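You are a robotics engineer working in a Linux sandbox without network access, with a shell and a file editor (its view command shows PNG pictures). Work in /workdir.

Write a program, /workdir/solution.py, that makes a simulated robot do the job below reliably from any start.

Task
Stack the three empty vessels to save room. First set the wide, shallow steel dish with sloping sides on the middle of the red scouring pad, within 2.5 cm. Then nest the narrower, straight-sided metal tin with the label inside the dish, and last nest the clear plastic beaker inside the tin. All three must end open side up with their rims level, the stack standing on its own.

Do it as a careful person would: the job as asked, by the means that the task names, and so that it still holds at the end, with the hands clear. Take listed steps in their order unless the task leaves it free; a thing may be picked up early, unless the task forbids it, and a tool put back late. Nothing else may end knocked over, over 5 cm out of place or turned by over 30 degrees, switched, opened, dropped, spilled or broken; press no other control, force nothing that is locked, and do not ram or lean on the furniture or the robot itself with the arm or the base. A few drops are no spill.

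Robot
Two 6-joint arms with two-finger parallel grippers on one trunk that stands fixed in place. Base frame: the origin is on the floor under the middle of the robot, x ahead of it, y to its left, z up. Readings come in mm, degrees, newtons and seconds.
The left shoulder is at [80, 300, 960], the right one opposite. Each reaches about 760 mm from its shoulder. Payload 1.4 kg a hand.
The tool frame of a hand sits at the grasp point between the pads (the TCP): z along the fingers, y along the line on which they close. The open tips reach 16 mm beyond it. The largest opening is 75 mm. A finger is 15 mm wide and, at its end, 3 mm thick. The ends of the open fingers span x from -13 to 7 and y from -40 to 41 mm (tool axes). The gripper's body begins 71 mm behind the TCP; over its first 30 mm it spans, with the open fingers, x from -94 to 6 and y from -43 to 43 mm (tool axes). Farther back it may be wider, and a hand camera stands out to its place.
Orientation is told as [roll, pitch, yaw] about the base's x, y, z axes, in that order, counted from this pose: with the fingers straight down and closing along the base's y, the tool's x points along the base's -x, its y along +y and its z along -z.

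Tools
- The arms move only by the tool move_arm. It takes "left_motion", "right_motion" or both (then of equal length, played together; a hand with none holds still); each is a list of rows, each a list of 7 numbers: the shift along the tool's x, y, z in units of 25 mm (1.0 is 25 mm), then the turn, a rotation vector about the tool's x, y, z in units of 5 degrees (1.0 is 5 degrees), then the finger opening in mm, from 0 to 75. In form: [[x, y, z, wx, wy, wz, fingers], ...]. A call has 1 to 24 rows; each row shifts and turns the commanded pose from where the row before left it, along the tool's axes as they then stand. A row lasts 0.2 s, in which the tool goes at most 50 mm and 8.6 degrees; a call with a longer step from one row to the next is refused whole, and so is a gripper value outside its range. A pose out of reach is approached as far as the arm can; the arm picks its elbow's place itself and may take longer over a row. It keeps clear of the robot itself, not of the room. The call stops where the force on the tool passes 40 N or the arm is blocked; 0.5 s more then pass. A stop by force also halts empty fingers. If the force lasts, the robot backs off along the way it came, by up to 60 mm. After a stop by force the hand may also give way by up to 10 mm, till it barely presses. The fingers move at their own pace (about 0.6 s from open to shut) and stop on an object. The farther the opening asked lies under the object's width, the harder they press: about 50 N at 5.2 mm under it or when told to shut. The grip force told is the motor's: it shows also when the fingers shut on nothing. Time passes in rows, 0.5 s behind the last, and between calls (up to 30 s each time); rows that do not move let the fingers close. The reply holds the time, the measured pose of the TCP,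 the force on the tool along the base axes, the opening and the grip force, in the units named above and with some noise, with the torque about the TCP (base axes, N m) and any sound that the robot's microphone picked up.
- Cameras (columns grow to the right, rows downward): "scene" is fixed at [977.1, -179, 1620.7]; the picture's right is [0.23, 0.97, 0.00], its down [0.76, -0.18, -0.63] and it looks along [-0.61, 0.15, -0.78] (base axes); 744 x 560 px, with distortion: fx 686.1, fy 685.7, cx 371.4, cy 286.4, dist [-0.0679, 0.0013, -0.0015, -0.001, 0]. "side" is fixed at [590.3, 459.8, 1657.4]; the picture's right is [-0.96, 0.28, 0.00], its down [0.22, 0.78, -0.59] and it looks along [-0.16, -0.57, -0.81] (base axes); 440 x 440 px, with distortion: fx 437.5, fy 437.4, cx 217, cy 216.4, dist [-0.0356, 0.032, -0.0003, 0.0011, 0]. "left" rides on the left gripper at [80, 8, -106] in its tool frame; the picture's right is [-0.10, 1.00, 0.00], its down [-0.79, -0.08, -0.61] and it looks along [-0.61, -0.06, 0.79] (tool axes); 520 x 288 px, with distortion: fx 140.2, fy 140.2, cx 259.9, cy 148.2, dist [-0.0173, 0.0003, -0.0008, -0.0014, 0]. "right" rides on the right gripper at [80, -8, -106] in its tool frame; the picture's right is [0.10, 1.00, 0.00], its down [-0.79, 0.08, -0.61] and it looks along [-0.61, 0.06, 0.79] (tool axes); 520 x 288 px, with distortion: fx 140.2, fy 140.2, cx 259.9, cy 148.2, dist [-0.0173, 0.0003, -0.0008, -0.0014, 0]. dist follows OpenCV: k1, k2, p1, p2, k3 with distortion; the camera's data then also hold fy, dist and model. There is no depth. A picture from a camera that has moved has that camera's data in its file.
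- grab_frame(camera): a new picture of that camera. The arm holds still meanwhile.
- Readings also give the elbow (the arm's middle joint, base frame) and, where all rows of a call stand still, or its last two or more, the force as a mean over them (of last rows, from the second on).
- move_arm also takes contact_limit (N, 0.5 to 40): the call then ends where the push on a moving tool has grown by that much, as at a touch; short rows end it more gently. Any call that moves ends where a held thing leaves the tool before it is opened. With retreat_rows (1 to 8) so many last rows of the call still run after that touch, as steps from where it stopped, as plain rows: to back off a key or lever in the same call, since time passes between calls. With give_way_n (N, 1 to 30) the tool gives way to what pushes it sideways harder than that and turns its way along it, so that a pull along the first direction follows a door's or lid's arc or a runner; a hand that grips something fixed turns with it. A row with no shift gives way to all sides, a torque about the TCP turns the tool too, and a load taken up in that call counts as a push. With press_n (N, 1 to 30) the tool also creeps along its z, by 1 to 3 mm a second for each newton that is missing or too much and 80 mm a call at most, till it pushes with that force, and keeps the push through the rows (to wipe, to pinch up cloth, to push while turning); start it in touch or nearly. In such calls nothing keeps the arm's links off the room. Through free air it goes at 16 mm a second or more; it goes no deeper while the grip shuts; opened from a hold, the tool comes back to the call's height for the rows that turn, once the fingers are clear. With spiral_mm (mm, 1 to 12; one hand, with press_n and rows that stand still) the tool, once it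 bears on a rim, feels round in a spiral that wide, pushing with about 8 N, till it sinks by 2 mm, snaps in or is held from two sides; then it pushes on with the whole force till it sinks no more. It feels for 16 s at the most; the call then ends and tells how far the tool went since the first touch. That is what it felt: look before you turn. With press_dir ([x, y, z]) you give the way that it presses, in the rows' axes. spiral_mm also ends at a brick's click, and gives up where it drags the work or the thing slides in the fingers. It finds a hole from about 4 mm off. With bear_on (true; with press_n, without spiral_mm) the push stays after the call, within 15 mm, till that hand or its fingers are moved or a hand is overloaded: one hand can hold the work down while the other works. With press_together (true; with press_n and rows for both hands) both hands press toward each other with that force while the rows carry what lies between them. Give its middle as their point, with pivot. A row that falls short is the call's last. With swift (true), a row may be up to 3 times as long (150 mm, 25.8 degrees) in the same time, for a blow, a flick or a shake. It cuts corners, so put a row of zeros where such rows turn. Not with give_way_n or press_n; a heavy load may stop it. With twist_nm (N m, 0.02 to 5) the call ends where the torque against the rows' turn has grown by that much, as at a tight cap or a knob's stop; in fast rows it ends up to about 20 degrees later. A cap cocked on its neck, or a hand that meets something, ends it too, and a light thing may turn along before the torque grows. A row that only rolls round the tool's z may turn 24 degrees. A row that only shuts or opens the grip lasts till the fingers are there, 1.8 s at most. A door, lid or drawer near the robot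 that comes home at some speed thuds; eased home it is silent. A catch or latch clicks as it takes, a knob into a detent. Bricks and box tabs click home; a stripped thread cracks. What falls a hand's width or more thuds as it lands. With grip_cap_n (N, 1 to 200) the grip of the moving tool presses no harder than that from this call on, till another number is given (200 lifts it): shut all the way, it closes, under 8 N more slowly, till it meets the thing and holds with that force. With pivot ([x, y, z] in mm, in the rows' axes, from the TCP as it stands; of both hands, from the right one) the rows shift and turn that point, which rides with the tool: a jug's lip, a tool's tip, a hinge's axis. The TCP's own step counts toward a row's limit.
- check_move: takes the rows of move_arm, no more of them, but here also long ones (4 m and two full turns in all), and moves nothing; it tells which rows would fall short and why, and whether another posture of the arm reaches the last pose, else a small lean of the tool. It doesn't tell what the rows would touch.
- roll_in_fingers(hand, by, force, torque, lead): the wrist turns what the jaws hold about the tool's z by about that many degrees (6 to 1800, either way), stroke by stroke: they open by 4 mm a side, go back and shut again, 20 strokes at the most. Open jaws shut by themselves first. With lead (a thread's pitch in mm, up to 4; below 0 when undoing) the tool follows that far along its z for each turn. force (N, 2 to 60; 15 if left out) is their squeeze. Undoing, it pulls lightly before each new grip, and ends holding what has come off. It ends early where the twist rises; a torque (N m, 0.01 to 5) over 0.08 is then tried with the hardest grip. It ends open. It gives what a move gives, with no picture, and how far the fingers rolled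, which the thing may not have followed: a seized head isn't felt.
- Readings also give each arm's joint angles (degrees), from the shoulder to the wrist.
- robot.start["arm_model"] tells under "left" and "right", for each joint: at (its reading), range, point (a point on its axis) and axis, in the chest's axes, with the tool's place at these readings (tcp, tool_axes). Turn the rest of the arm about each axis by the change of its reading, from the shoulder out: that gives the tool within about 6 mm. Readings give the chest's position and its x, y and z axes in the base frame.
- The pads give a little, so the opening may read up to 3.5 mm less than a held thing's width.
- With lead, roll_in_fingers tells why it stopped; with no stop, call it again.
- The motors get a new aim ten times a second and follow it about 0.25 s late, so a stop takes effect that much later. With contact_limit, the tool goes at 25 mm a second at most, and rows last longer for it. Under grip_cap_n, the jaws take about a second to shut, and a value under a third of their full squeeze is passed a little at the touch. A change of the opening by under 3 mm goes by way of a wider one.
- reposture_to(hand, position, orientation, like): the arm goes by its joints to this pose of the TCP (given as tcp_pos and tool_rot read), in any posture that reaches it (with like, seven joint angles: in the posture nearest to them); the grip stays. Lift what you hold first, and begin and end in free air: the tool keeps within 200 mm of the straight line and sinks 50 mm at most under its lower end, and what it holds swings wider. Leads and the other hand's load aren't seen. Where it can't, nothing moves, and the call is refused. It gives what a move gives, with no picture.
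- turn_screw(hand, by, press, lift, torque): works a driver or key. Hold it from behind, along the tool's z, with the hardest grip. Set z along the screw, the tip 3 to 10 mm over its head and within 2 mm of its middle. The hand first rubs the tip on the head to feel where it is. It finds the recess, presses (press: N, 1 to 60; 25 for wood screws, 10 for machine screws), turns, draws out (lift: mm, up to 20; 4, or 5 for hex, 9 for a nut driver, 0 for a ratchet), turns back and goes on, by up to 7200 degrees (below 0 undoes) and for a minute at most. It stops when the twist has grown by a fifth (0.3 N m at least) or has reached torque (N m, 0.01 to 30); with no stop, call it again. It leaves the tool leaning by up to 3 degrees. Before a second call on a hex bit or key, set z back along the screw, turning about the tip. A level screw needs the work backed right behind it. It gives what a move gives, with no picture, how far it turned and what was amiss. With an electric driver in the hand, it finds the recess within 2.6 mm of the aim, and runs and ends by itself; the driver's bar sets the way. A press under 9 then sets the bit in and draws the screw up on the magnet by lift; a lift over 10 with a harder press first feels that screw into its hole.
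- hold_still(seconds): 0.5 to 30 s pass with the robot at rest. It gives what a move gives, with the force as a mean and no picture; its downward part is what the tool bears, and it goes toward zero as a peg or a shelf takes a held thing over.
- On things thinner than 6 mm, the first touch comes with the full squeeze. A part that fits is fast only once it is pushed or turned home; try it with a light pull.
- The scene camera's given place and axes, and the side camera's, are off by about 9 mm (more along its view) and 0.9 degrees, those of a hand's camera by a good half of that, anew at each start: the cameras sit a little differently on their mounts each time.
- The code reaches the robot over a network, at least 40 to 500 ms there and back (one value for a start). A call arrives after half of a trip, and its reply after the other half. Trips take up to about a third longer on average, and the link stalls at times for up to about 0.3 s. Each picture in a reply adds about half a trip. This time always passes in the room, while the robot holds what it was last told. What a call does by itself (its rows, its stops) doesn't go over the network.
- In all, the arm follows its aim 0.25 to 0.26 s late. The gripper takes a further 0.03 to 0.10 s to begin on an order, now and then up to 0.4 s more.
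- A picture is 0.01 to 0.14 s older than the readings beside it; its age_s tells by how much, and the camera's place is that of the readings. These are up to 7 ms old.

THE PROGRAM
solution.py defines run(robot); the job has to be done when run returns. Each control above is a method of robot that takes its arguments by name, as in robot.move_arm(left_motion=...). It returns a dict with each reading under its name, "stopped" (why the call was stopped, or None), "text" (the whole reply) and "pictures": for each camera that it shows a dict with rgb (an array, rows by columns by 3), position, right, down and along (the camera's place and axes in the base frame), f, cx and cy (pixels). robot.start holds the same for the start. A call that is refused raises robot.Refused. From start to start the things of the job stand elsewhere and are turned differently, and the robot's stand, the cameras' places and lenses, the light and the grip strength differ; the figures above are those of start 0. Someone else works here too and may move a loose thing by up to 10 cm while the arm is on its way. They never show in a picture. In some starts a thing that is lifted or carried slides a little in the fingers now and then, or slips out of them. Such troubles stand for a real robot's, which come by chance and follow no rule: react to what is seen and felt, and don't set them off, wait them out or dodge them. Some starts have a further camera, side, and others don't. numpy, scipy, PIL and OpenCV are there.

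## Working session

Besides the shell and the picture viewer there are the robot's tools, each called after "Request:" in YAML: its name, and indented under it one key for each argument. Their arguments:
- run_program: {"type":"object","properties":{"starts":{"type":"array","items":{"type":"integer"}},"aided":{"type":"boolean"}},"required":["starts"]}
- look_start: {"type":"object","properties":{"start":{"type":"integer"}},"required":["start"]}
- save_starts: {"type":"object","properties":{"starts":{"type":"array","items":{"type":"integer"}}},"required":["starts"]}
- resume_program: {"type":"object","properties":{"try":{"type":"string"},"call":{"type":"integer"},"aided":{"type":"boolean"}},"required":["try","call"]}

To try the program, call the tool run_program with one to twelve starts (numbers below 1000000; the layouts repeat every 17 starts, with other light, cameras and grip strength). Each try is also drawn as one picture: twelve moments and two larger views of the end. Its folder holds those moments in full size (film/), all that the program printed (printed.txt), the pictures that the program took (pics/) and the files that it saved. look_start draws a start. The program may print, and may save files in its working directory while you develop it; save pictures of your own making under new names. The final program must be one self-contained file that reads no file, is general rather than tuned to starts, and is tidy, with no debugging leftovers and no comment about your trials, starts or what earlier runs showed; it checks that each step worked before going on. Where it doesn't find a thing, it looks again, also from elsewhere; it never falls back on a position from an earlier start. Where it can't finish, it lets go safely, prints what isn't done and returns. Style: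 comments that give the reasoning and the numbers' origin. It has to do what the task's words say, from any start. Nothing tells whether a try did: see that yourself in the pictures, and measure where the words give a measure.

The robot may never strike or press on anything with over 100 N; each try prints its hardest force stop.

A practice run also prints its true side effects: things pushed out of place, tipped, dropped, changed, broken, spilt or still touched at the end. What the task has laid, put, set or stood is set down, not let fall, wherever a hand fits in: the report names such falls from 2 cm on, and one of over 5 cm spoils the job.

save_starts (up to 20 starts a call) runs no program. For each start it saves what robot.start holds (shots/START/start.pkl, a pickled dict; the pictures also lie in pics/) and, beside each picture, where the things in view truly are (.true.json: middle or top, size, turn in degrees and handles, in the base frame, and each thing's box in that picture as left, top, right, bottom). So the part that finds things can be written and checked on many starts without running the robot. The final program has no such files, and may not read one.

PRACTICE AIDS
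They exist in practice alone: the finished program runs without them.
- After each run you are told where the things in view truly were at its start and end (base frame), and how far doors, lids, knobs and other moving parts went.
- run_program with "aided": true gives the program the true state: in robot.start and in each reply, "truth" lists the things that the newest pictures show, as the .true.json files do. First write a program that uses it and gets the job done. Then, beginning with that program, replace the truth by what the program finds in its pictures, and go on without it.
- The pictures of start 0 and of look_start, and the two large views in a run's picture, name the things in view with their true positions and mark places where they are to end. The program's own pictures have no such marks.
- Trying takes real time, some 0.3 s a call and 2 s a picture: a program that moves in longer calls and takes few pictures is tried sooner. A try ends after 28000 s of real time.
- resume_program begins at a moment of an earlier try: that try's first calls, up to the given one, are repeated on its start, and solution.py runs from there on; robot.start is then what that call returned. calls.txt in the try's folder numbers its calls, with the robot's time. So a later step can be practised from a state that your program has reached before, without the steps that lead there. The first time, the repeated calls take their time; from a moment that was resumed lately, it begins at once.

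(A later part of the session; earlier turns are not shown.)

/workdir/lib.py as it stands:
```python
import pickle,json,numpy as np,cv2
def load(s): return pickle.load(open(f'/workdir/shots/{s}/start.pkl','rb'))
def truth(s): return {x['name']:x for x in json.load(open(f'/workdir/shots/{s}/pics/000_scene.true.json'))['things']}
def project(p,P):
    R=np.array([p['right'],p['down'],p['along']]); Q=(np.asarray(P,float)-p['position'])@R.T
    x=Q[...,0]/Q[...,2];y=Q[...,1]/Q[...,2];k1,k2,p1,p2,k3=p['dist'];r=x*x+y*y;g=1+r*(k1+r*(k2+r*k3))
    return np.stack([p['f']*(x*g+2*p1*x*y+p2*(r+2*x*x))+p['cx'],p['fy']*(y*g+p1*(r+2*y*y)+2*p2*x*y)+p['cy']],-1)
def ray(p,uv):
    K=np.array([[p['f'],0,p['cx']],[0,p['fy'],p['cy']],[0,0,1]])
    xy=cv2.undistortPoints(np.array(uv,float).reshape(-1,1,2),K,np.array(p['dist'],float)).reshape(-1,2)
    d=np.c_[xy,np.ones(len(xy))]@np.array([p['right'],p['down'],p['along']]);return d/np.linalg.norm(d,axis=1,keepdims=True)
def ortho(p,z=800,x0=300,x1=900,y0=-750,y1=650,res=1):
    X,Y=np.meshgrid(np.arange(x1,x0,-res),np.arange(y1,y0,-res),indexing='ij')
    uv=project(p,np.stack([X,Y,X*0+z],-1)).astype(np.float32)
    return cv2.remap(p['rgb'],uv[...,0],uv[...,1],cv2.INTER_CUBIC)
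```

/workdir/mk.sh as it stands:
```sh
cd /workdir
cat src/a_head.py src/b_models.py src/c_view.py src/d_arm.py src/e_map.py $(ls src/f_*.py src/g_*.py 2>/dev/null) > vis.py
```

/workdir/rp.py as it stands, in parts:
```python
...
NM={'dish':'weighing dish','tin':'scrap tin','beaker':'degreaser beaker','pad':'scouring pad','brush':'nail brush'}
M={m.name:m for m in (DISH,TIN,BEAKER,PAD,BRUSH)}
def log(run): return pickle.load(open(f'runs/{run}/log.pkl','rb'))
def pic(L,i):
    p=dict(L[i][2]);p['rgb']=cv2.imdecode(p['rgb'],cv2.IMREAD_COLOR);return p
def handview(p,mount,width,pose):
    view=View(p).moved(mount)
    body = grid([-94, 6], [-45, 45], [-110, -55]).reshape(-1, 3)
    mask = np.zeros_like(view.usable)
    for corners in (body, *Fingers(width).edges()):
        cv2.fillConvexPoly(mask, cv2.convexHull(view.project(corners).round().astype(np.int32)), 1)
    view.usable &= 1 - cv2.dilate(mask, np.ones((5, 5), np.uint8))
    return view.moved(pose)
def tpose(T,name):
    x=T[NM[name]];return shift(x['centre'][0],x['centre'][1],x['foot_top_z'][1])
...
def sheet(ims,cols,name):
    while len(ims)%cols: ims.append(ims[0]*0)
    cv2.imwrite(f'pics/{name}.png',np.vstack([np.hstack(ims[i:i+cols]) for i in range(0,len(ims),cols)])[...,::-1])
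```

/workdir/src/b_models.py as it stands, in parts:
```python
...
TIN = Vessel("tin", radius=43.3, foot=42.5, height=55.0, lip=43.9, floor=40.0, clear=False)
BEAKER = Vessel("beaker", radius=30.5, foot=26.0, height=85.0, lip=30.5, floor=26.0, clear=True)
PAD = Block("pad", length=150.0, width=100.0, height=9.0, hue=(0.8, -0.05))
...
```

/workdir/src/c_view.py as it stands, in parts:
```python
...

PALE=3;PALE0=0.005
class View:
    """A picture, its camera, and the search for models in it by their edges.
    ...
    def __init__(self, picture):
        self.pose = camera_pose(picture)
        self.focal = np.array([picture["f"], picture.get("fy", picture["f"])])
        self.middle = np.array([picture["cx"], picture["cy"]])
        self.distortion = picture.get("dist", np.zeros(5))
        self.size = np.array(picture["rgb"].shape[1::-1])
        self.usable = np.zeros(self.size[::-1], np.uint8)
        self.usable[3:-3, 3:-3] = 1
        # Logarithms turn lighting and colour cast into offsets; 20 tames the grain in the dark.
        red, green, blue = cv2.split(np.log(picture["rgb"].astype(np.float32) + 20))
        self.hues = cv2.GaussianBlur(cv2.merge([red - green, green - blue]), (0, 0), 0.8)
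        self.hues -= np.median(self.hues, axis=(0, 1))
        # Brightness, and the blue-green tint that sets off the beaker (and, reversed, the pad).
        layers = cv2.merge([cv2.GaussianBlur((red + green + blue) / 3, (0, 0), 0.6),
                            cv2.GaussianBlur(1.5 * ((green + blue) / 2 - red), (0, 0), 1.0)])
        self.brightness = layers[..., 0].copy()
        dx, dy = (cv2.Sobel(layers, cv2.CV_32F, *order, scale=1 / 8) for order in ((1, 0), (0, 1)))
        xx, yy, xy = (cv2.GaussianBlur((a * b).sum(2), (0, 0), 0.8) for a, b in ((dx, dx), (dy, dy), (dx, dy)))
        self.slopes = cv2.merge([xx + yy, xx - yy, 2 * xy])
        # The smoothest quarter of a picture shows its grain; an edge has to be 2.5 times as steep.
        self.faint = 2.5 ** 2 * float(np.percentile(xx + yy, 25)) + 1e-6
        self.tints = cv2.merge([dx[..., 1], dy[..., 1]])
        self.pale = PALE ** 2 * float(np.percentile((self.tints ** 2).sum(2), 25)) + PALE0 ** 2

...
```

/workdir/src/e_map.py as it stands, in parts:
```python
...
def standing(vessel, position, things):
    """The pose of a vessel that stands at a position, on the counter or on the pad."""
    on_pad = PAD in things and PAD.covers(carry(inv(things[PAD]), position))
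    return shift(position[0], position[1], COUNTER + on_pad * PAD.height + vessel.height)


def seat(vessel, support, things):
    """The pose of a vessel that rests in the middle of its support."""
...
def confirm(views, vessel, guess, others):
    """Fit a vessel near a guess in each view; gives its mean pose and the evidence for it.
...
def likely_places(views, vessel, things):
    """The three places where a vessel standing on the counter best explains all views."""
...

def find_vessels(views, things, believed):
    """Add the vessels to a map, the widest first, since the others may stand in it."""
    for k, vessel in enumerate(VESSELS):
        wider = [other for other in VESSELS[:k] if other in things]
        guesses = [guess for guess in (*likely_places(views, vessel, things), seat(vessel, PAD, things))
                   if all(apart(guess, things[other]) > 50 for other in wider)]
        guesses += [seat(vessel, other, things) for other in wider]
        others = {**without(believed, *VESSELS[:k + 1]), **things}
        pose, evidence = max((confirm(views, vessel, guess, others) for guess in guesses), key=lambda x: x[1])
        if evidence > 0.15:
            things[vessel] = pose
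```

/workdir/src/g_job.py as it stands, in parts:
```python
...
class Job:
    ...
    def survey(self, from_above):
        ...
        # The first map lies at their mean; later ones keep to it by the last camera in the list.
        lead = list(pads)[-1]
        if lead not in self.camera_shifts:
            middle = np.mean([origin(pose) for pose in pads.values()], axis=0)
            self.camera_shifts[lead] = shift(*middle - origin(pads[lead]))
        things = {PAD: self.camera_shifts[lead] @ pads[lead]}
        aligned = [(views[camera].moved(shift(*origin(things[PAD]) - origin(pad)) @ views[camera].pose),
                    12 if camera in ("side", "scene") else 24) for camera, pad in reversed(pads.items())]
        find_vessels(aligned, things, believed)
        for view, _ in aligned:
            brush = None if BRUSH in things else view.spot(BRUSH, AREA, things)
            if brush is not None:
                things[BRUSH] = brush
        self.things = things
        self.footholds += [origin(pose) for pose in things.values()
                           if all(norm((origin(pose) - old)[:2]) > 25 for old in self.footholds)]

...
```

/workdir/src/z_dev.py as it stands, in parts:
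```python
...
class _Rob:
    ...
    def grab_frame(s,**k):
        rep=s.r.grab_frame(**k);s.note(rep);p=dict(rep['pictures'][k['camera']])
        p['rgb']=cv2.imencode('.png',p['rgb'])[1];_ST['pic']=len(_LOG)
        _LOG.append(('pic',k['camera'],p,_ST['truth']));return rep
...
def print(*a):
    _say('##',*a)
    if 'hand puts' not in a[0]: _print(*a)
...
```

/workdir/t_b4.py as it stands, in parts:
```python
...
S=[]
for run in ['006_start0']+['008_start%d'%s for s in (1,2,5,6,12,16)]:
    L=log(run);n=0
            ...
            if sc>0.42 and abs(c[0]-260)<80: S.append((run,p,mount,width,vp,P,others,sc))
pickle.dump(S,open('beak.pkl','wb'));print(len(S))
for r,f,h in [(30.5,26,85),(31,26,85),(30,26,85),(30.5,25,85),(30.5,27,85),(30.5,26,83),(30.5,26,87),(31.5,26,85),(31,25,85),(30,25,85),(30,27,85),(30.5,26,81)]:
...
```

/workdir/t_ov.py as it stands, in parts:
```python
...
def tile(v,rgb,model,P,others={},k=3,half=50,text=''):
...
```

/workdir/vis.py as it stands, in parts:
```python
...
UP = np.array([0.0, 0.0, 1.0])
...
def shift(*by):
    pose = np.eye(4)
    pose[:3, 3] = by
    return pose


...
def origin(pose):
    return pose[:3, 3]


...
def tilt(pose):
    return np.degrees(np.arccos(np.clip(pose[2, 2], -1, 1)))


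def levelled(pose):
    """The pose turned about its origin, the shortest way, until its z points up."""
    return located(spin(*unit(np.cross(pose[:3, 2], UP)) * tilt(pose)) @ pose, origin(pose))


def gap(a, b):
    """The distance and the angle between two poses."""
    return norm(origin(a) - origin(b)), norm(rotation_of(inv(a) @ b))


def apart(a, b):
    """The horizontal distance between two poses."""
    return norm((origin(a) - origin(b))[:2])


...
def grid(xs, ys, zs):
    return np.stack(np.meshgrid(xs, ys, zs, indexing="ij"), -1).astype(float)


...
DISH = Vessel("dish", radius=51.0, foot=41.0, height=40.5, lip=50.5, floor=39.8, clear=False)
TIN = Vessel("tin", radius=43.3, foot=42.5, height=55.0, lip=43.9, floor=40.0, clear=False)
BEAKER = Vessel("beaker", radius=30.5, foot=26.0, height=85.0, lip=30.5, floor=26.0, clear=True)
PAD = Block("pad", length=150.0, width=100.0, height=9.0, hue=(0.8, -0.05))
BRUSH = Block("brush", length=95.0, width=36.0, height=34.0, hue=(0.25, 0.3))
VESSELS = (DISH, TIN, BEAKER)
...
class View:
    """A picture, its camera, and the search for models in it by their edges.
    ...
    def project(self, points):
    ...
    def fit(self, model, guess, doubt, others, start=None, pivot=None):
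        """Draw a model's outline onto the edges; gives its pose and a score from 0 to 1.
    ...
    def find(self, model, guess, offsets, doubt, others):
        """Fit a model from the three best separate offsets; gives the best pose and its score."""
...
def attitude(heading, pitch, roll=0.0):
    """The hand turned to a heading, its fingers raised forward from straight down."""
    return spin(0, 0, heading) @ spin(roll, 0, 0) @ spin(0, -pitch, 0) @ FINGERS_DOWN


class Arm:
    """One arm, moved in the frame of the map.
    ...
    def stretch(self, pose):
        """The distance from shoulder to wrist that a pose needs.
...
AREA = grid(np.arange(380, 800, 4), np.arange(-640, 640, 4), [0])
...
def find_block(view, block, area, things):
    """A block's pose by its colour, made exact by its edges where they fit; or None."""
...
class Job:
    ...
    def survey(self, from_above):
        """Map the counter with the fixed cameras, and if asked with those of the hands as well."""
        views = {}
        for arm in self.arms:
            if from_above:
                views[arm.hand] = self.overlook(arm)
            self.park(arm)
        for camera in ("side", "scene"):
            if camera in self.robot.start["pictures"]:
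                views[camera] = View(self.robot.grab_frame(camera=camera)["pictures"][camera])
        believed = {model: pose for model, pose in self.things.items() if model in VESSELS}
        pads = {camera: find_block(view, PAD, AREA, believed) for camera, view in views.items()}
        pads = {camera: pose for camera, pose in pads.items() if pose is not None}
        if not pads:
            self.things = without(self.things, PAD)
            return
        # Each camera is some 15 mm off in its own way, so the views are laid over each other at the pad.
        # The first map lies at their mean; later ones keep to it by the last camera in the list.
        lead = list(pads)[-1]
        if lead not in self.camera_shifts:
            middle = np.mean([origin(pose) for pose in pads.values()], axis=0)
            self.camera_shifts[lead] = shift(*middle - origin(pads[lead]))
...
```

View /workdir/pics/b1.png

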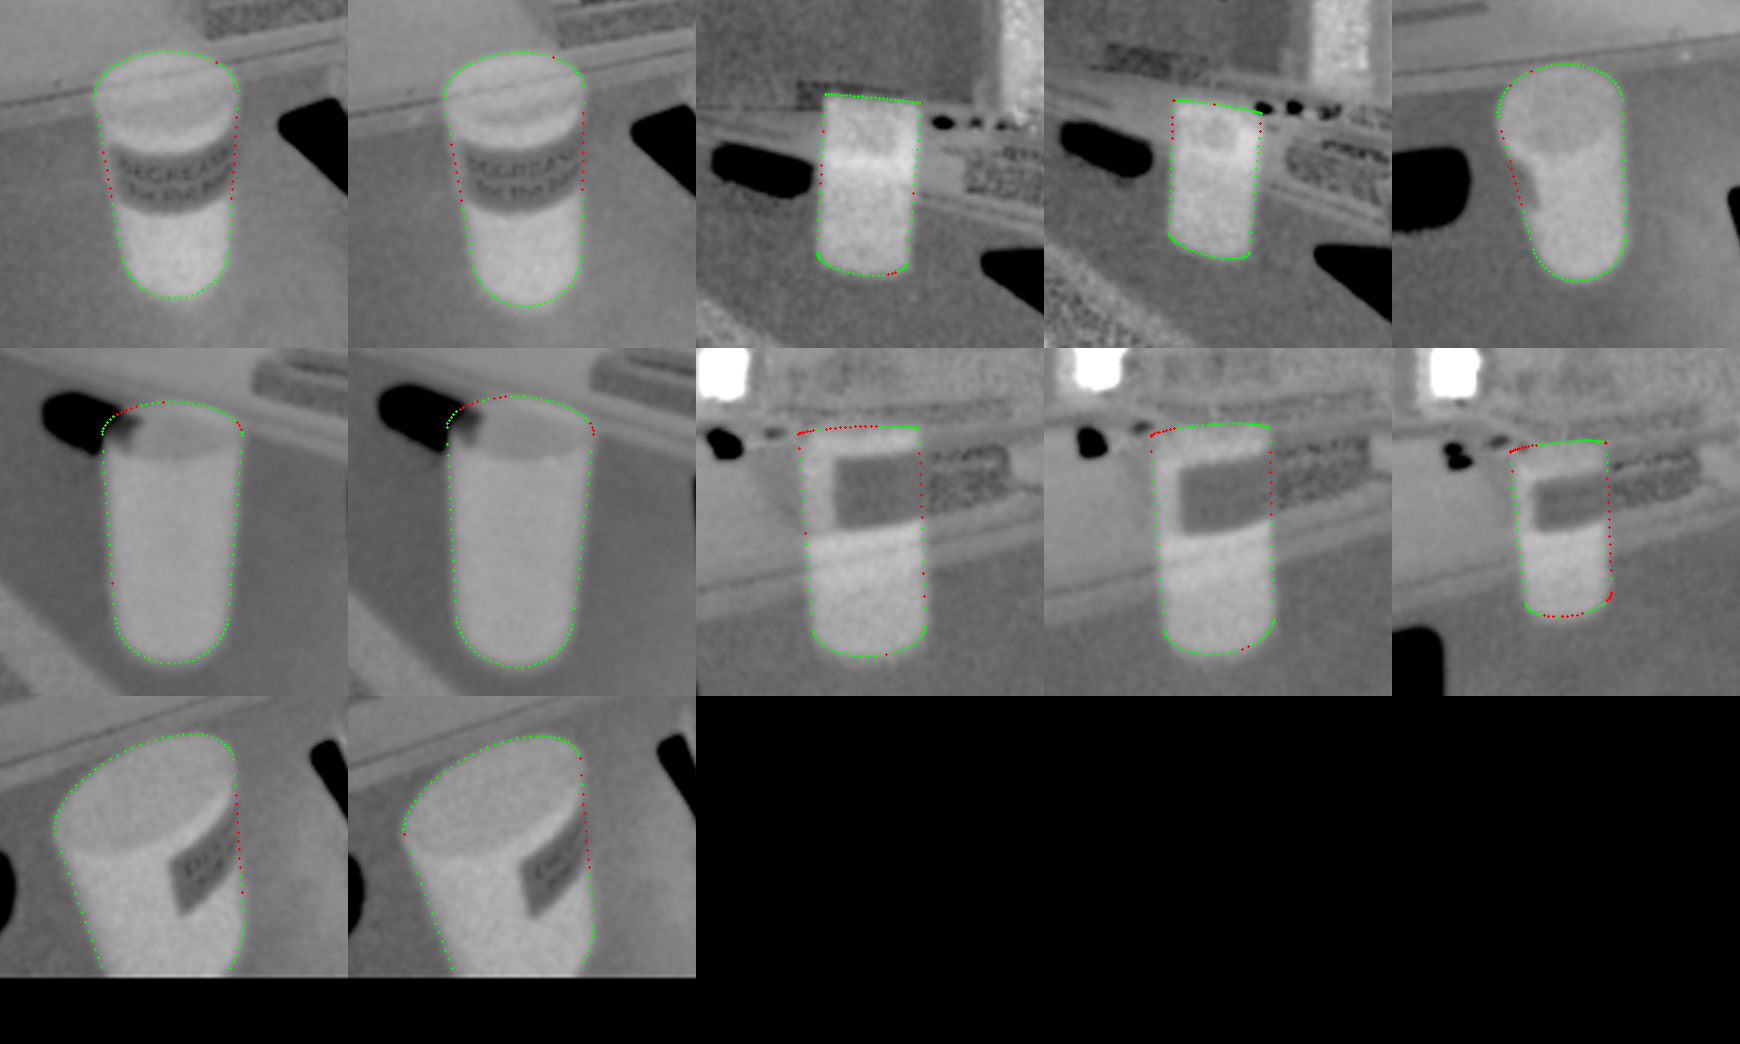

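```bash
cd /workdir && cat > t_r.py <<'E'
from rp import *
from lib import load
class R: pass
r=R();r.start=load(1)
a=Arm(r,'right');l=Arm(r,'left');print(a.base,l.base,r.start['chest position'])
for z in (840,880,920,960):
    row=[]
    for p in (20,30,40,50,60,70,80,90):
        d=400
        while a.stretch(shift(a.base[0]+d,a.base[1],z)@attitude(0,p))<503: d+=1
        row.append(d)
    print(z,row)
import collections
for s in range(17):
    from lib import truth
    T=truth(s);print(s,' '.join('%s(%d,%d)'%(k,*T[v]['centre'][:2]) for k,v in NM.items()),'| pad from L %d R %d'%(norm(np.array(T[NM['pad']]['centre'][:2])-l.base[:2]),norm(np.array(T[NM['pad']]['centre'][:2])-a.base[:2])))
E
python t_r.py
```

```text
[  60.1 -299.8  960. ] [ 60.1 300.2 960. ] [0.1, 0.2, 960.0]
840 [550, 593, 636, 674, 708, 734, 751, 758]
880 [538, 583, 626, 667, 703, 732, 752, 762]
920 [523, 568, 614, 657, 695, 727, 750, 763]
960 [503, 550, 597, 643, 684, 719, 745, 762]
0 dish(501,-82) tin(558,-290) beaker(570,225) pad(564,78) brush(639,370) | pad from L 550 R 629
1 dish(543,-193) tin(655,-461) beaker(537,63) pad(682,-31) brush(625,228) | pad from L 704 R 677
2 dish(522,-25) tin(649,-228) beaker(556,330) pad(505,179) brush(575,440) | pad from L 461 R 653
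3 dish(529,-94) tin(584,-332) beaker(546,177) pad(616,60) brush(575,338) | pad from L 605 R 662
4 dish(667,-269) tin(675,-446) beaker(559,90) pad(584,-75) brush(625,183) | pad from L 644 R 570
5 dish(602,-21) tin(553,-205) beaker(710,464) pad(589,195) brush(625,490) | pad from L 539 R 724
6 dish(648,-365) tin(500,-505) beaker(501,-11) pad(632,-132) brush(575,129) | pad from L 716 R 596
7 dish(574,-141) tin(553,-304) beaker(647,226) pad(551,84) brush(575,338) | pad from L 536 R 623
8 dish(550,-80) tin(440,-281) beaker(551,254) pad(571,74) brush(570,370) | pad from L 558 R 633
9 dish(518,-261) tin(558,-426) beaker(586,29) pad(589,-101) brush(575,135) | pad from L 663 R 565
10 dish(651,79) tin(580,-67) beaker(636,372) pad(614,237) brush(575,506) | pad from L 557 R 771
11 dish(523,-227) tin(515,-380) beaker(608,36) pad(513,-94) brush(575,205) | pad from L 600 R 497
12 dish(615,-294) tin(705,-438) beaker(698,92) pad(603,-88) brush(625,215) | pad from L 667 R 582
13 dish(579,-160) tin(630,-419) beaker(589,131) pad(618,0) brush(575,269) | pad from L 633 R 633
14 dish(632,-162) tin(633,-332) beaker(479,238) pad(568,64) brush(575,285) | pad from L 560 R 624
15 dish(648,-130) tin(503,-195) beaker(485,239) pad(527,88) brush(575,387) | pad from L 512 R 606
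16 dish(564,63) tin(672,-100) beaker(568,386) pad(563,248) brush(625,494) | pad from L 505 R 743
```

```bash
cd /workdir && cat > t_b5.py <<'E'
from rp import *
import vis,sys
S=pickle.load(open('beak.pkl','rb'))
span=np.arange(-120,121,3);O=grid(span,span,[-12,0,12]).reshape(-1,3);O=O[norm(O[:,:2],axis=1)<120]
for vis.PALE,vis.PALE0 in [(3,.005),(2,.01),(2,.015),(2,.02),(0,.015)]:
    a=[];b=[]
    for run,p,mount,width,vp,P,others,_ in S[::2]:
        v=handview(p,mount,width,vp);Q,s=v.fit(BEAKER,P,(10,10,10,2,2,2),others)
        K=levelled(Q);d=norm(v.project(origin(K)-40*UP+O)-v.project(origin(Q)-40*UP),axis=1)
        ok=(d>25)
        for m,x in others.items():
            if m in VESSELS: ok&=norm((O+origin(K)-origin(x))[:,:2],axis=1)>m.foot+20
        a.append(s);b.append(v.find(BEAKER,K,O[ok],(10,10,10,2,2,2),others)[1])
    print(vis.PALE,vis.PALE0,'true',np.sort(a).round(2),'false',np.sort(b)[::-1][:5].round(2))
E
python t_b5.py
```

```text
3 0.005 true [0.47 0.51 0.57 0.6  0.61 0.64 0.65 0.68 0.69 0.7  0.72 0.72] false [0.38 0.32 0.3  0.27 0.24]
2 0.01 true [0.43 0.46 0.52 0.54 0.54 0.58 0.6  0.63 0.63 0.64 0.69 0.69] false [0.36 0.27 0.26 0.26 0.24]
2 0.015 true [0.34 0.36 0.4  0.41 0.42 0.47 0.48 0.5  0.51 0.52 0.61 0.62] false [0.29 0.23 0.22 0.21 0.2 ]
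2 0.02 true [0.26 0.28 0.3  0.3  0.31 0.36 0.38 0.39 0.4  0.41 0.52 0.55] false [0.24 0.21 0.19 0.18 0.18]
0 0.015 true [0.35 0.38 0.42 0.43 0.44 0.49 0.5  0.52 0.52 0.54 0.64 0.65] false [0.31 0.24 0.23 0.22 0.2 ]
```

```bash
cd /workdir && python - <<'E'
p='src/c_view.py';s=open(p).read()
s=s.replace("PALE=3;PALE0=0.005\n","").replace("PALE ** 2 *","2.5 ** 2 *").replace("PALE0 ** 2","0.006 ** 2")
open(p,'w').write(s)
p='src/b_models.py';s=open(p).read()
s=s.replace("radius=30.5, foot=26.0, height=85.0, lip=30.5","radius=30.5, foot=25.5, height=85.0, lip=30.5")
open(p,'w').write(s)
E
sh mk.sh; cat t_map.py; cat lib.py | head -20
```

```text
import sys,os,time
from vis import *
import vis
from lib import load,truth
NM={DISH:'weighing dish',TIN:'scrap tin',BEAKER:'degreaser beaker',PAD:'scouring pad',BRUSH:'nail brush'}
S=sorted(int(x) for x in os.listdir('shots'))
S=S[int(sys.argv[1])::int(sys.argv[2])]
for s in S:
    d=load(s);T=truth(s);t0=time.time()
    v=View(d['pictures']['scene']);things={}
    for b in(PAD,BRUSH):
        p=find_block(v,b,AREA,{})
        if p is not None: things[b]=p
    bias=origin(things[PAD])[:2]-T[NM[PAD]]['centre'][:2]
    line='%5d bias %3.0f %3.0f'%(s,*bias)
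    yaw=(np.degrees(np.arctan2(things[PAD][1,0],things[PAD][0,0]))-T[NM[PAD]]['yaw']+90)%180-90
    line+=' yaw%3.0f'%yaw
    line+=' brush %s'%('%3.0f'%norm(origin(things[BRUSH])[:2]-bias-T[NM[BRUSH]]['centre'][:2]) if BRUSH in things else ' - ' if NM[BRUSH] in T else 'n/a')
    for ves in VESSELS:
        r=[confirm([(v,12)],ves,g,things) for g in likely_places([(v,12)],ves,things)]
        r.sort(key=lambda x:-x[1]);things[ves]=r[0][0]
        e=norm(origin(r[0][0])[:2]-bias-T[NM[ves]]['centre'][:2])
        nxt=max([x[1] for x in r if apart(x[0],r[0][0])>20]+[0])
        line+=' | %.2f/%.2f e%3.0f t%.1f'%(r[0][1]+.3,nxt+.3,e,tilt(r[0][0]))
    print(line,'%.1f'%(time.time()-t0),flush=True)
import pickle,json,numpy as np,cv2
def load(s): return pickle.load(open(f'/workdir/shots/{s}/start.pkl','rb'))
def truth(s): return {x['name']:x for x in json.load(open(f'/workdir/shots/{s}/pics/000_scene.true.json'))['things']}
def project(p,P):
    R=np.array([p['right'],p['down'],p['along']]); Q=(np.asarray(P,float)-p['position'])@R.T
    x=Q[...,0]/Q[...,2];y=Q[...,1]/Q[...,2];k1,k2,p1,p2,k3=p['dist'];r=x*x+y*y;g=1+r*(k1+r*(k2+r*k3))
    return np.stack([p['f']*(x*g+2*p1*x*y+p2*(r+2*x*x))+p['cx'],p['fy']*(y*g+p1*(r+2*y*y)+2*p2*x*y)+p['cy']],-1)
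def ray(p,uv):
    K=np.array([[p['f'],0,p['cx']],[0,p['fy'],p['cy']],[0,0,1]])
    xy=cv2.undistortPoints(np.array(uv,float).reshape(-1,1,2),K,np.array(p['dist'],float)).reshape(-1,2)
    d=np.c_[xy,np.ones(len(xy))]@np.array([p['right'],p['down'],p['along']]);return d/np.linalg.norm(d,axis=1,keepdims=True)
def ortho(p,z=800,x0=300,x1=900,y0=-750,y1=650,res=1):
    X,Y=np.meshgrid(np.arange(x1,x0,-res),np.arange(y1,y0,-res),indexing='ij')
    uv=project(p,np.stack([X,Y,X*0+z],-1)).astype(np.float32)
    return cv2.remap(p['rgb'],uv[...,0],uv[...,1],cv2.INTER_CUBIC)
```

```bash
cd /workdir && python - <<'E'
p='src/g_job.py';s=open(p).read()
s=s.replace('''                views[camera] = View(self.robot.grab_frame(camera=camera)["pictures"][camera])
        believed''','''                views[camera] = View(self.robot.grab_frame(camera=camera)["pictures"][camera])
        self.chart(views)

    def chart(self, views):
        believed''')
open(p,'w').write(s)
E
sh mk.sh; cat > t_sv.py <<'E'
# replay of logged surveys with the fixed cameras; prints evidence of the true and the best false guess
from rp import *
import vis,sys,os
runs=sys.argv[2:];mode=sys.argv[1]
rec=[]
_c=vis.confirm
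def conf(views,vessel,guess,others):
    r=_c(views,vessel,guess,others);rec.append((vessel,r[0],r[1]));return r
vis.confirm=conf
for run in runs:
    L=log(run);last=None
    for i,e in enumerate(L):
        if e[0]!='survey': continue
        T=e[3];key=[(np.array(T[NM[k]]['centre'])//6).tolist() for k in ('dish','tin','beaker')]
        if key==last: continue
        last=key;views={}
        for k in (i-2,i-1):
            if L[k][0]=='pic' and L[k][1] in (('side','scene') if mode=='both' else ('scene',)): views[L[k][1]]=View(pic(L,k))
        j=Job.__new__(Job);j.camera_shifts={};j.footholds=[]
        old=e[2];bias=origin(old['pad'])-origin(tpose(T,'pad'))
        j.things={M[k]:shift(*bias)@tpose(T,k) for k in e[1]};rec.clear();j.chart(views)
        bias=origin(j.things[PAD])-origin(tpose(T,'pad'));line=run[4:].ljust(9)
        for v in VESSELS:
            t=shift(*bias)@tpose(T,v.name)
            good=max([x[2] for x in rec if x[0] is v and apart(x[1],t)<15]+[0]);bad=max([x[2] for x in rec if x[0] is v and apart(x[1],t)>20]+[0])
            line+='| %s %.2f/%.2f '%('N' if T[NM[v.name]]['foot_top_z'][0]>804 else ' ',good,bad)+('e%3.0f t%4.1f(%d)'%(apart(j.things[v],t),tilt(j.things[v]),T[NM[v.name]]['tilt']) if v in j.things else 'MISSING     ')
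        print(line,'B' if BRUSH in j.things else '-',flush=True)
E
export OMP_NUM_THREADS=1; python t_sv.py scene 006_start0 008_start1 008_start2 008_start5 > o1.txt & python t_sv.py scene 008_start6 008_start12 008_start16 > o2.txt; wait; cat o1.txt o2.txt
```

```text
start0   |   0.43/0.11 e  1 t 1.1(0)|   0.31/0.13 e  2 t 0.7(0)|   0.59/0.00 e  2 t 2.0(0) B
start0   | N 0.54/0.05 e  3 t 0.7(0)|   0.31/0.08 e  2 t 0.7(0)|   0.59/0.00 e  3 t 1.9(0) B
start0   | N 0.26/0.14 e  4 t 0.4(0)| N 0.38/0.00 e  3 t 0.4(1)|   0.59/0.00 e  3 t 1.9(0) B
start0   | N 0.26/0.03 e  3 t 0.3(0)| N 0.28/0.00 e  2 t 0.9(0)| N 0.18/0.00 e 11 t 3.6(0) B
start1   |   0.23/0.05 e  2 t 0.5(0)|   0.42/0.08 e  3 t 0.8(0)|   0.21/0.00 e  5 t 3.6(0) B
start1   | N 0.41/0.09 e  3 t 1.3(0)|   0.42/0.07 e  2 t 0.8(0)|   0.20/0.00 e  6 t 4.5(0) B
start1   | N 0.26/0.14 e  2 t 1.4(0)| N 0.30/0.00 e  0 t 1.3(1)|   0.17/0.05 e  5 t 3.7(0) B
start1   | N 0.25/0.15 e  2 t 1.1(0)| N 0.31/0.00 e  0 t 1.1(1)|   0.37/0.03 e  2 t 0.4(0) B
start2   |   0.22/0.00 e  7 t 2.2(0)|   0.34/0.05 e 10 t 1.3(0)|   0.46/0.00 e  1 t 1.5(0) -
start2   | N 0.34/0.00 e  4 t 2.8(0)|   0.35/0.03 e 10 t 1.3(0)|   0.46/0.00 e  1 t 1.6(0) -
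start2   | N 0.30/0.00 e  4 t 1.0(0)| N 0.26/0.00 e  1 t 3.9(2)|   0.46/0.00 e  0 t 1.3(0) -
start2   | N 0.31/0.00 e  4 t 1.0(0)| N 0.26/0.00 e  1 t 2.2(4)| N 0.29/0.00 e 13 t 1.9(4) -
start5   |   0.21/0.14 e  5 t 2.1(0)|   0.42/0.00 e  9 t 1.1(0)|   0.32/0.06 e  2 t 1.7(0) B
start5   | N 0.34/0.11 e  4 t 1.7(0)|   0.43/0.00 e  8 t 1.1(0)|   0.32/0.02 e  2 t 3.1(0) B
start5   | N 0.35/0.00 e  4 t 1.7(0)|   0.33/0.00 e  5 t 1.4(0)|   0.31/0.05 e  2 t 1.4(0) B
start5   | N 0.35/0.00 e  4 t 1.8(0)|   0.41/0.00 e  6 t 1.3(0)|   0.30/0.04 e  1 t 0.8(0) B
start5   | N 0.24/0.00 e  3 t 1.5(0)| N 0.29/0.00 e  0 t 2.2(3)|   0.33/0.04 e  2 t 1.7(0) B
start5   | N 0.23/0.00 e  3 t 1.5(0)| N 0.29/0.00 e  1 t 2.6(3)|   0.31/0.03 e  2 t 2.0(0) B
start5   | N 0.31/0.00 e  3 t 1.4(0)| N 0.26/0.00 e  1 t 2.9(3)|   0.33/0.04 e  2 t 1.2(0) B
start5   | N 0.31/0.00 e  3 t 1.4(0)| N 0.31/0.00 e  3 t 3.9(5)|   0.29/0.08 e  2 t 2.2(0) B
start5   | N 0.39/0.01 e  3 t 1.7(0)|   0.35/0.04 e  3 t 1.1(0)|   0.33/0.00 e  2 t 2.3(0) B
start5   | N 0.38/0.00 e  4 t 1.5(0)|   0.37/0.00 e  3 t 1.2(0)|   0.31/0.04 e  2 t 1.1(0) B
start5   | N 0.28/0.00 e  3 t 1.6(0)| N 0.33/0.00 e  0 t 1.3(2)|   0.30/0.02 e  2 t 1.1(0) B
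start5   | N 0.28/0.00 e  3 t 1.1(0)| N 0.32/0.00 e  0 t 1.3(2)|   0.39/0.00 e  2 t 1.3(0) B
start6   |   0.05/0.11 MISSING     |   0.17/0.02 e  3 t 1.2(0)|   0.52/0.09 e  1 t 1.7(0) B
start6   | N 0.31/0.08 e  3 t 1.3(0)|   0.17/0.01 e  2 t 1.4(0)|   0.51/0.10 e  2 t 1.1(0) B
start6   | N 0.40/0.00 e  3 t 0.5(0)| N 0.17/0.03 e  2 t 0.8(1)|   0.52/0.13 e  1 t 1.0(0) B
start6   | N 0.39/0.00 e  3 t 0.5(0)| N 0.22/0.00 e  2 t 1.6(1)|   0.54/0.20 e  2 t 1.2(0) B
start6   | N 0.29/0.00 e  2 t 1.1(0)|   0.13/0.03 MISSING     |   0.52/0.15 e  1 t 1.4(0) B
start6   |   0.00/0.06 MISSING     |   0.10/0.00 MISSING     |   0.53/0.09 e  1 t 1.6(0) B
start6   | N 0.33/0.00 e  2 t 1.2(0)|   0.11/0.01 MISSING     |   0.53/0.10 e  2 t 1.6(0) B
start6   | N 0.40/0.00 e  3 t 0.5(0)| N 0.19/0.00 e  2 t 0.9(1)|   0.52/0.11 e  2 t 1.0(0) B
start6   | N 0.37/0.00 e  3 t 0.5(0)| N 0.18/0.00 e  3 t 6.8(6)|   0.53/0.15 e  2 t 0.5(0) B
start6   | N 0.38/0.00 e  2 t 0.4(0)| N 0.17/0.00 e  2 t 6.8(6)|   0.52/0.13 e  1 t 1.2(0) B
start12  |   0.23/0.07 e  6 t 1.5(0)|   0.37/0.00 e  7 t 0.7(0)|   0.46/0.00 e  1 t 1.3(0) B
start12  | N 0.40/0.00 e  3 t 1.7(0)|   0.37/0.00 e  7 t 0.7(0)|   0.46/0.00 e  1 t 1.6(0) B
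start12  | N 0.25/0.04 e  3 t 0.7(0)| N 0.35/0.00 e  1 t 0.8(1)|   0.45/0.00 e  1 t 1.5(0) B
start16  |   0.23/0.22 e  2 t 1.0(0)|   0.14/0.08 MISSING     |   0.52/0.00 e  0 t 2.0(0) B
start16  | N 0.34/0.02 e  3 t 0.9(0)|   0.13/0.00 MISSING     |   0.52/0.00 e  1 t 2.2(0) B
start16  | N 0.33/0.13 e  3 t 1.0(0)|   0.27/0.00 e  2 t 1.2(0)|   0.53/0.00 e  1 t 2.3(0) B
start16  | N 0.41/0.03 e  4 t 1.2(0)| N 0.20/0.00 e  1 t 2.1(1)|   0.51/0.00 e  1 t 2.2(0) B
start16  | N 0.46/0.00 e  4 t 0.8(0)| N 0.24/0.00 e  1 t 2.9(2)|   0.52/0.00 e  1 t 2.0(0) B
start16  | N 0.35/0.07 e  4 t 0.4(0)|   0.28/0.00 e  3 t 1.2(0)|   0.53/0.00 e  2 t 2.5(0) B
start16  | N 0.34/0.00 e  4 t 1.8(0)|   0.28/0.00 e  3 t 1.1(0)|   0.53/0.01 e  1 t 2.2(0) B
start16  | N 0.30/0.00 e  4 t 0.9(0)|   0.29/0.00 e  3 t 1.1(0)|   0.52/0.00 e  2 t 2.5(0) B
start16  | N 0.44/0.00 e  3 t 1.4(0)| N 0.19/0.00 e  0 t 1.9(1)|   0.52/0.00 e  1 t 2.6(0) B
start16  | N 0.45/0.00 e  3 t 1.3(0)| N 0.15/0.00 e  3 t 2.9(2)| N 0.36/0.33 e 18 t 1.1(2) B
```

```bash
cd /workdir && cat > t_b2.py <<'E'
from rp import *
from t_ov import tile
ims=[]
for run in ['008_start%d'%s for s in (5,6,16,12)]:
    L=log(run)
    i=[i for i,e in enumerate(L) if e[0]=='pic' and e[1]=='scene'][0]
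    p=pic(L,i);v=View(p);T=L[i][3];bias=origin(find_block(v,PAD,AREA,{}))-origin(tpose(T,'pad'))
    r,g,b=cv2.split(np.log(p['rgb'].astype(np.float32)+20))
    t=cv2.GaussianBlur((g+b)/2-r,(0,0),1);t-=np.median(t)
    im=cv2.merge([np.clip(128+t*700,0,255).astype(np.uint8)]*3)
    br=np.clip(p['rgb']*(110/np.median(p['rgb'])),0,255).astype(np.uint8)
    for ves in (DISH,TIN):
        span=np.arange(-12,13,3);P,sc=v.find(ves,shift(*bias)@tpose(T,ves.name),grid(span,span,[0]),(10,10,1.5,5,5,.1),{})
        ims+=list(tile(v,br,ves,P,k=3,half=50,text='%s %.2f'%(run[4:],sc)))+[tile(v,im,ves,P,k=3,half=50)[0]]
sheet(ims,6,'b1')
E
python t_b2.py
```

```text
(no output)
```

View /workdir/pics/b1.png

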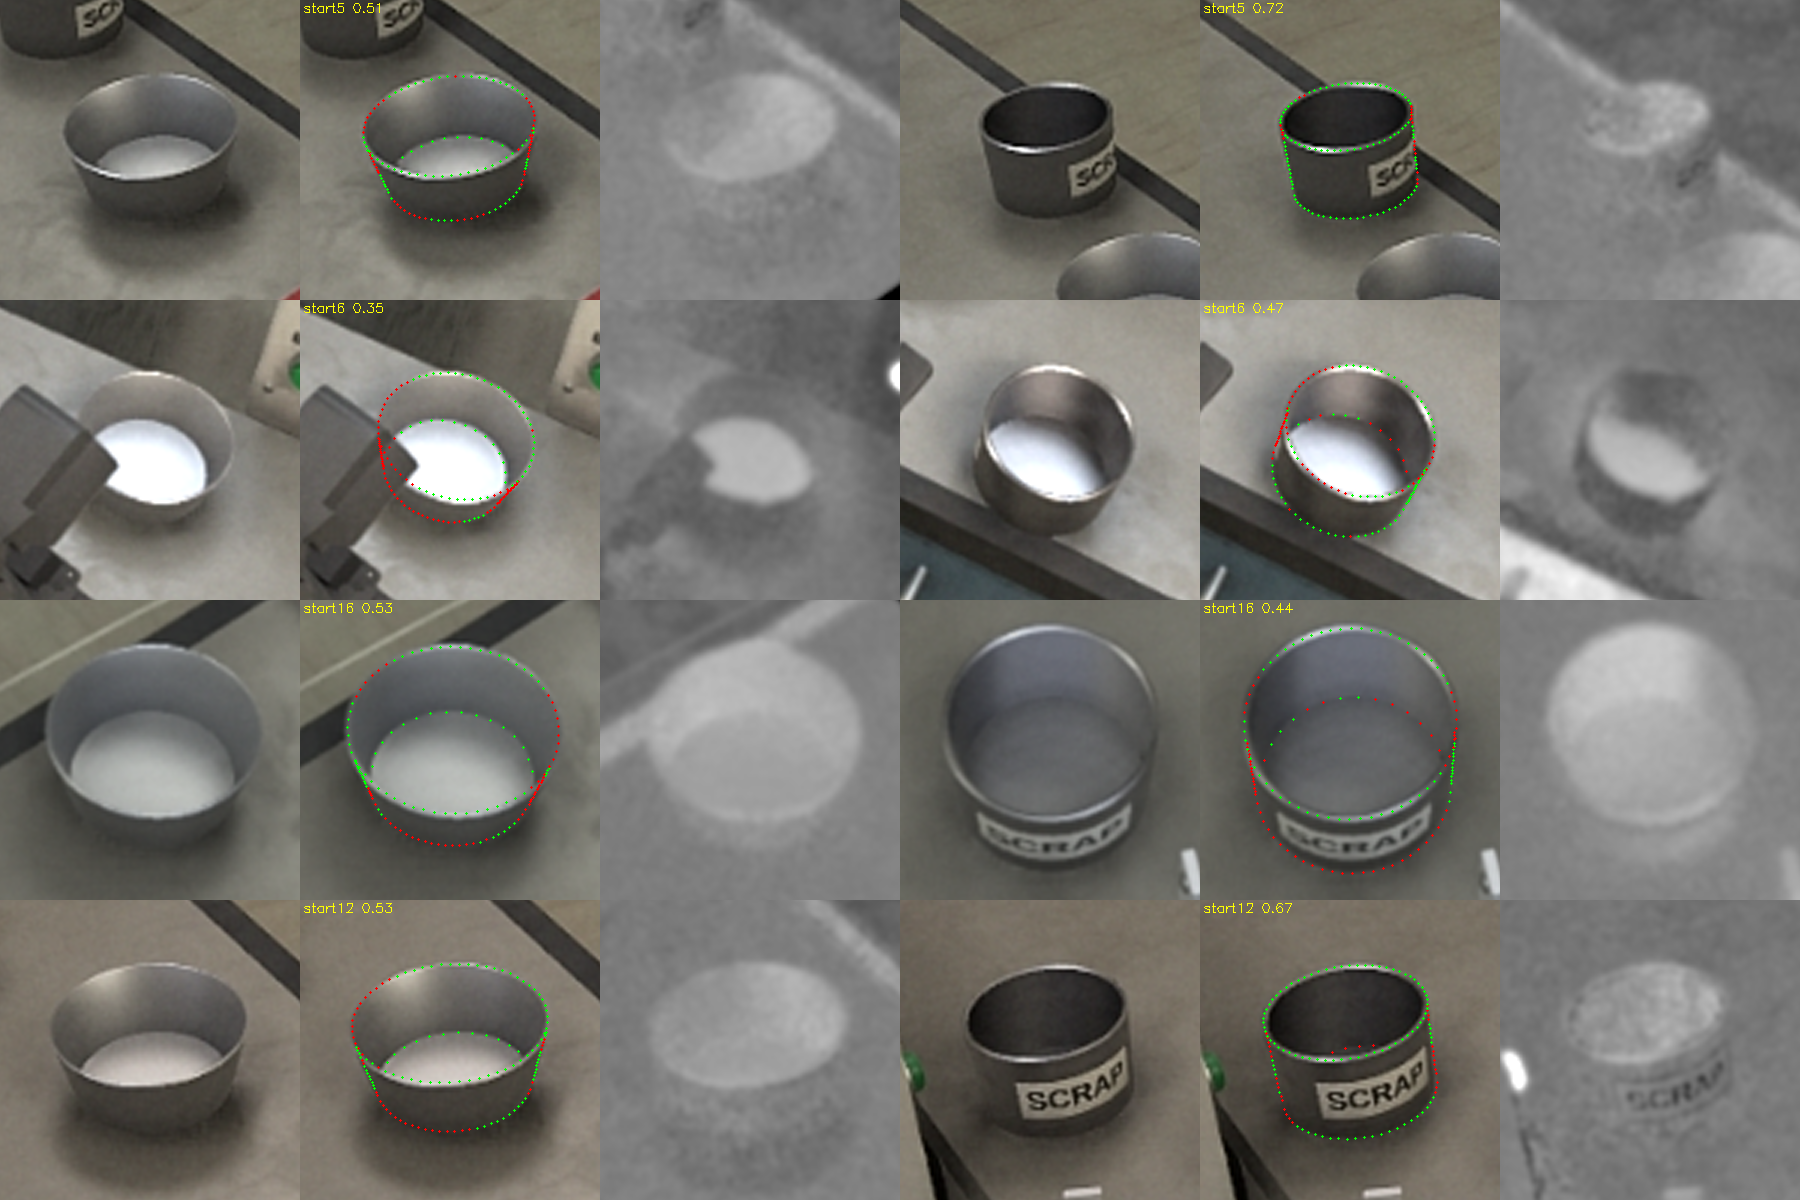

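```bash
cd /workdir && python - <<'E'
from lib import *
import os
for s in sorted(int(x) for x in os.listdir('shots')):
    d=load(s)['pictures'];print(s,np.round(d['scene']['position']).astype(int).tolist(),int(d['scene']['f']),np.round(d['side']['position']).astype(int).tolist() if 'side' in d else '-',end=' | ' if s%2==0 else '\n')
E
```

```text
0 [977, -179, 1621] 686 [590, 460, 1657] | 1 [1108, 158, 1642] 709 [801, -675, 1640]
2 [866, 561, 1526] 618 [571, -572, 1580] | 3 [1250, 413, 1778] 709 [581, -658, 1545]
4 [529, -624, 1724] 688 [801, 489, 1625] | 5 [1031, 679, 1429] 557 [1254, -141, 1429]
6 [-168, -528, 1966] 709 [1250, -322, 1436] | 7 [906, 412, 1537] 577 [1026, -228, 1570]
8 [706, 587, 1938] 709 [1000, -284, 1488] | 9 [999, -784, 1860] 709 [976, 277, 1614]
10 [1049, -344, 1506] 709 [706, 721, 1463] | 11 [792, 598, 1402] 648 [1458, 269, 1570]
12 [1011, 472, 1526] 700 [838, -599, 1680] | 13 [674, 438, 1693] 602 [896, -771, 1958]
14 [1027, 273, 1600] 709 [220, -455, 1687] | 15 [617, -448, 1604] 655 [1050, 476, 1833]
16 [986, -324, 1579] 646 [344, -509, 1580] | 17 [978, 10, 1636] 703 [717, 778, 1818]
18 [940, -748, 1479] 583 [977, 510, 1481] | 19 [989, 32, 1667] 693 [204, -639, 1946]
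20 [1013, 506, 1903] 709 [1073, -267, 1544] | 21 [937, 527, 1505] 709 [1217, -216, 1575]
22 [648, 658, 1666] 466 [624, -424, 1694] | 23 [1061, -94, 1688] 701 [534, -694, 1687]
24 [1051, 419, 1377] 651 [1001, -306, 1560] | 25 [577, 502, 1590] 513 [329, 873, 2266]
26 [762, -698, 1557] 619 [710, 535, 1559] | 27 [829, 457, 1660] 558 [1076, -358, 1466]
28 [1028, 116, 1599] 709 [1214, -447, 1848] | 29 [769, 648, 1453] 640 [1518, 441, 1584]
30 [878, -1011, 1741] 709 [767, 467, 1640] | 31 [770, -669, 1522] 591 [922, 362, 1625]
32 [995, 416, 1387] 709 [621, -492, 1568] | 33 [1176, -117, 1493] 686 [607, -606, 1493]
1000 [615, -740, 1484] 634 [931, 516, 1486] | 5001 [982, 434, 1473] 702 [722, -628, 1537]
77777 [1186, 415, 1877] 709 [563, -771, 1877]
```

```bash
cd /workdir && python - <<'E'
p='src/e_map.py';s=open(p).read()
old=s[s.index('def find_vessels'):]
new='''def find_vessels(views, things, believed, vessels=VESSELS):
    """The map with the vessels added, and the evidence for them.

    The widest comes first, since the others may stand in it.
    """
    if not vessels:
        return things, 0.0
    vessel = vessels[0]
    wider = {other: pose for other, pose in things.items() if other in VESSELS}
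    places = [*likely_places(views, vessel, things), seat(vessel, PAD, things)]
    if vessel in believed:
        places.append(standing(vessel, origin(believed[vessel]), things))
    guesses = [place for k, place in enumerate(places) if all(apart(place, pose) > 50 for pose in wider.values())
               and all(apart(place, earlier) > 6 for earlier in places[:k])]
    guesses += [seat(vessel, other, things) for other in wider
                if not any(x.radius < other.radius and apart(wider[x], wider[other]) < 25 for x in wider)]
    others = {**{other: believed[other] for other in vessels[1:] if other in believed}, **things}
    found = []
    for guess in guesses:
        pose, evidence = confirm(views, vessel, guess, others)
        # Where a vessel was last seen or put, less evidence will do.
        found.append((pose, evidence + 0.1 * (vessel in believed and gap(pose, believed[vessel])[0] < 20)))
    found.sort(key=lambda x: -x[1])
    # Dish and tin look alike from afar; so a close second is followed up, and the sum decides.
    options = found[:1] + [x for x in found if apart(x[0], found[0][0]) > 50 and x[1] > 0.6 * found[0][1]][:1]
    maps = []
    for pose, evidence in options:
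        if evidence > 0.15:
            full, more = find_vessels(views, {**things, vessel: pose}, believed, vessels[1:])
            maps.append((full, evidence + more))
    return max(maps, key=lambda x: x[1]) if maps else find_vessels(views, things, believed, vessels[1:])


'''
s=s.replace(old,new)
open(p,'w').write(s)
p='src/g_job.py';s=open(p).read()
s=s.replace("        find_vessels(aligned, things, believed)\n","        things, _ = find_vessels(aligned, things, believed)\n")
open(p,'w').write(s)
E
sh mk.sh; export OMP_NUM_THREADS=1; time (python t_sv.py scene 008_start2 008_start16 > o1.txt & python t_sv.py scene 008_start6 > o2.txt; wait); tail -n 12 o1.txt | (head -3; tail -2); grep -c MISS o1.txt o2.txt; tail -2 o1.txt; grep MISS o2.txt
```

```text
start2   | N 0.30/0.00 e  4 t 1.0(0)| N 0.26/0.00 e  1 t 3.9(2)|   0.46/0.00 e  0 t 1.3(0) -
start2   | N 0.31/0.00 e  4 t 1.0(0)| N 0.26/0.00 e  1 t 2.2(4)| N 0.26/0.00 e  1 t 3.6(4) -
start16  |   0.23/0.22 e  2 t 1.0(0)|   0.14/0.08 MISSING     |   0.52/0.06 e  0 t 2.0(0) B
o1.txt:1
o2.txt:2
start16  | N 0.44/0.00 e  3 t 1.4(0)| N 0.19/0.00 e  0 t 1.9(1)|   0.52/0.00 e  1 t 2.6(0) B
start16  | N 0.45/0.00 e  3 t 1.3(0)| N 0.15/0.00 e  3 t 2.9(2)| N 0.36/0.33 e  1 t 1.4(2) B
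start6   |   0.05/0.11 MISSING     |   0.17/0.02 e  3 t 1.2(0)|   0.52/0.09 e  1 t 1.7(0) B
start6   |   0.00/0.06 MISSING     |   0.10/0.00 e  3 t 1.8(0)|   0.53/0.09 e  1 t 1.6(0) B
real	0m52.083s
user	1m23.247s
sys	0m2.749s
```

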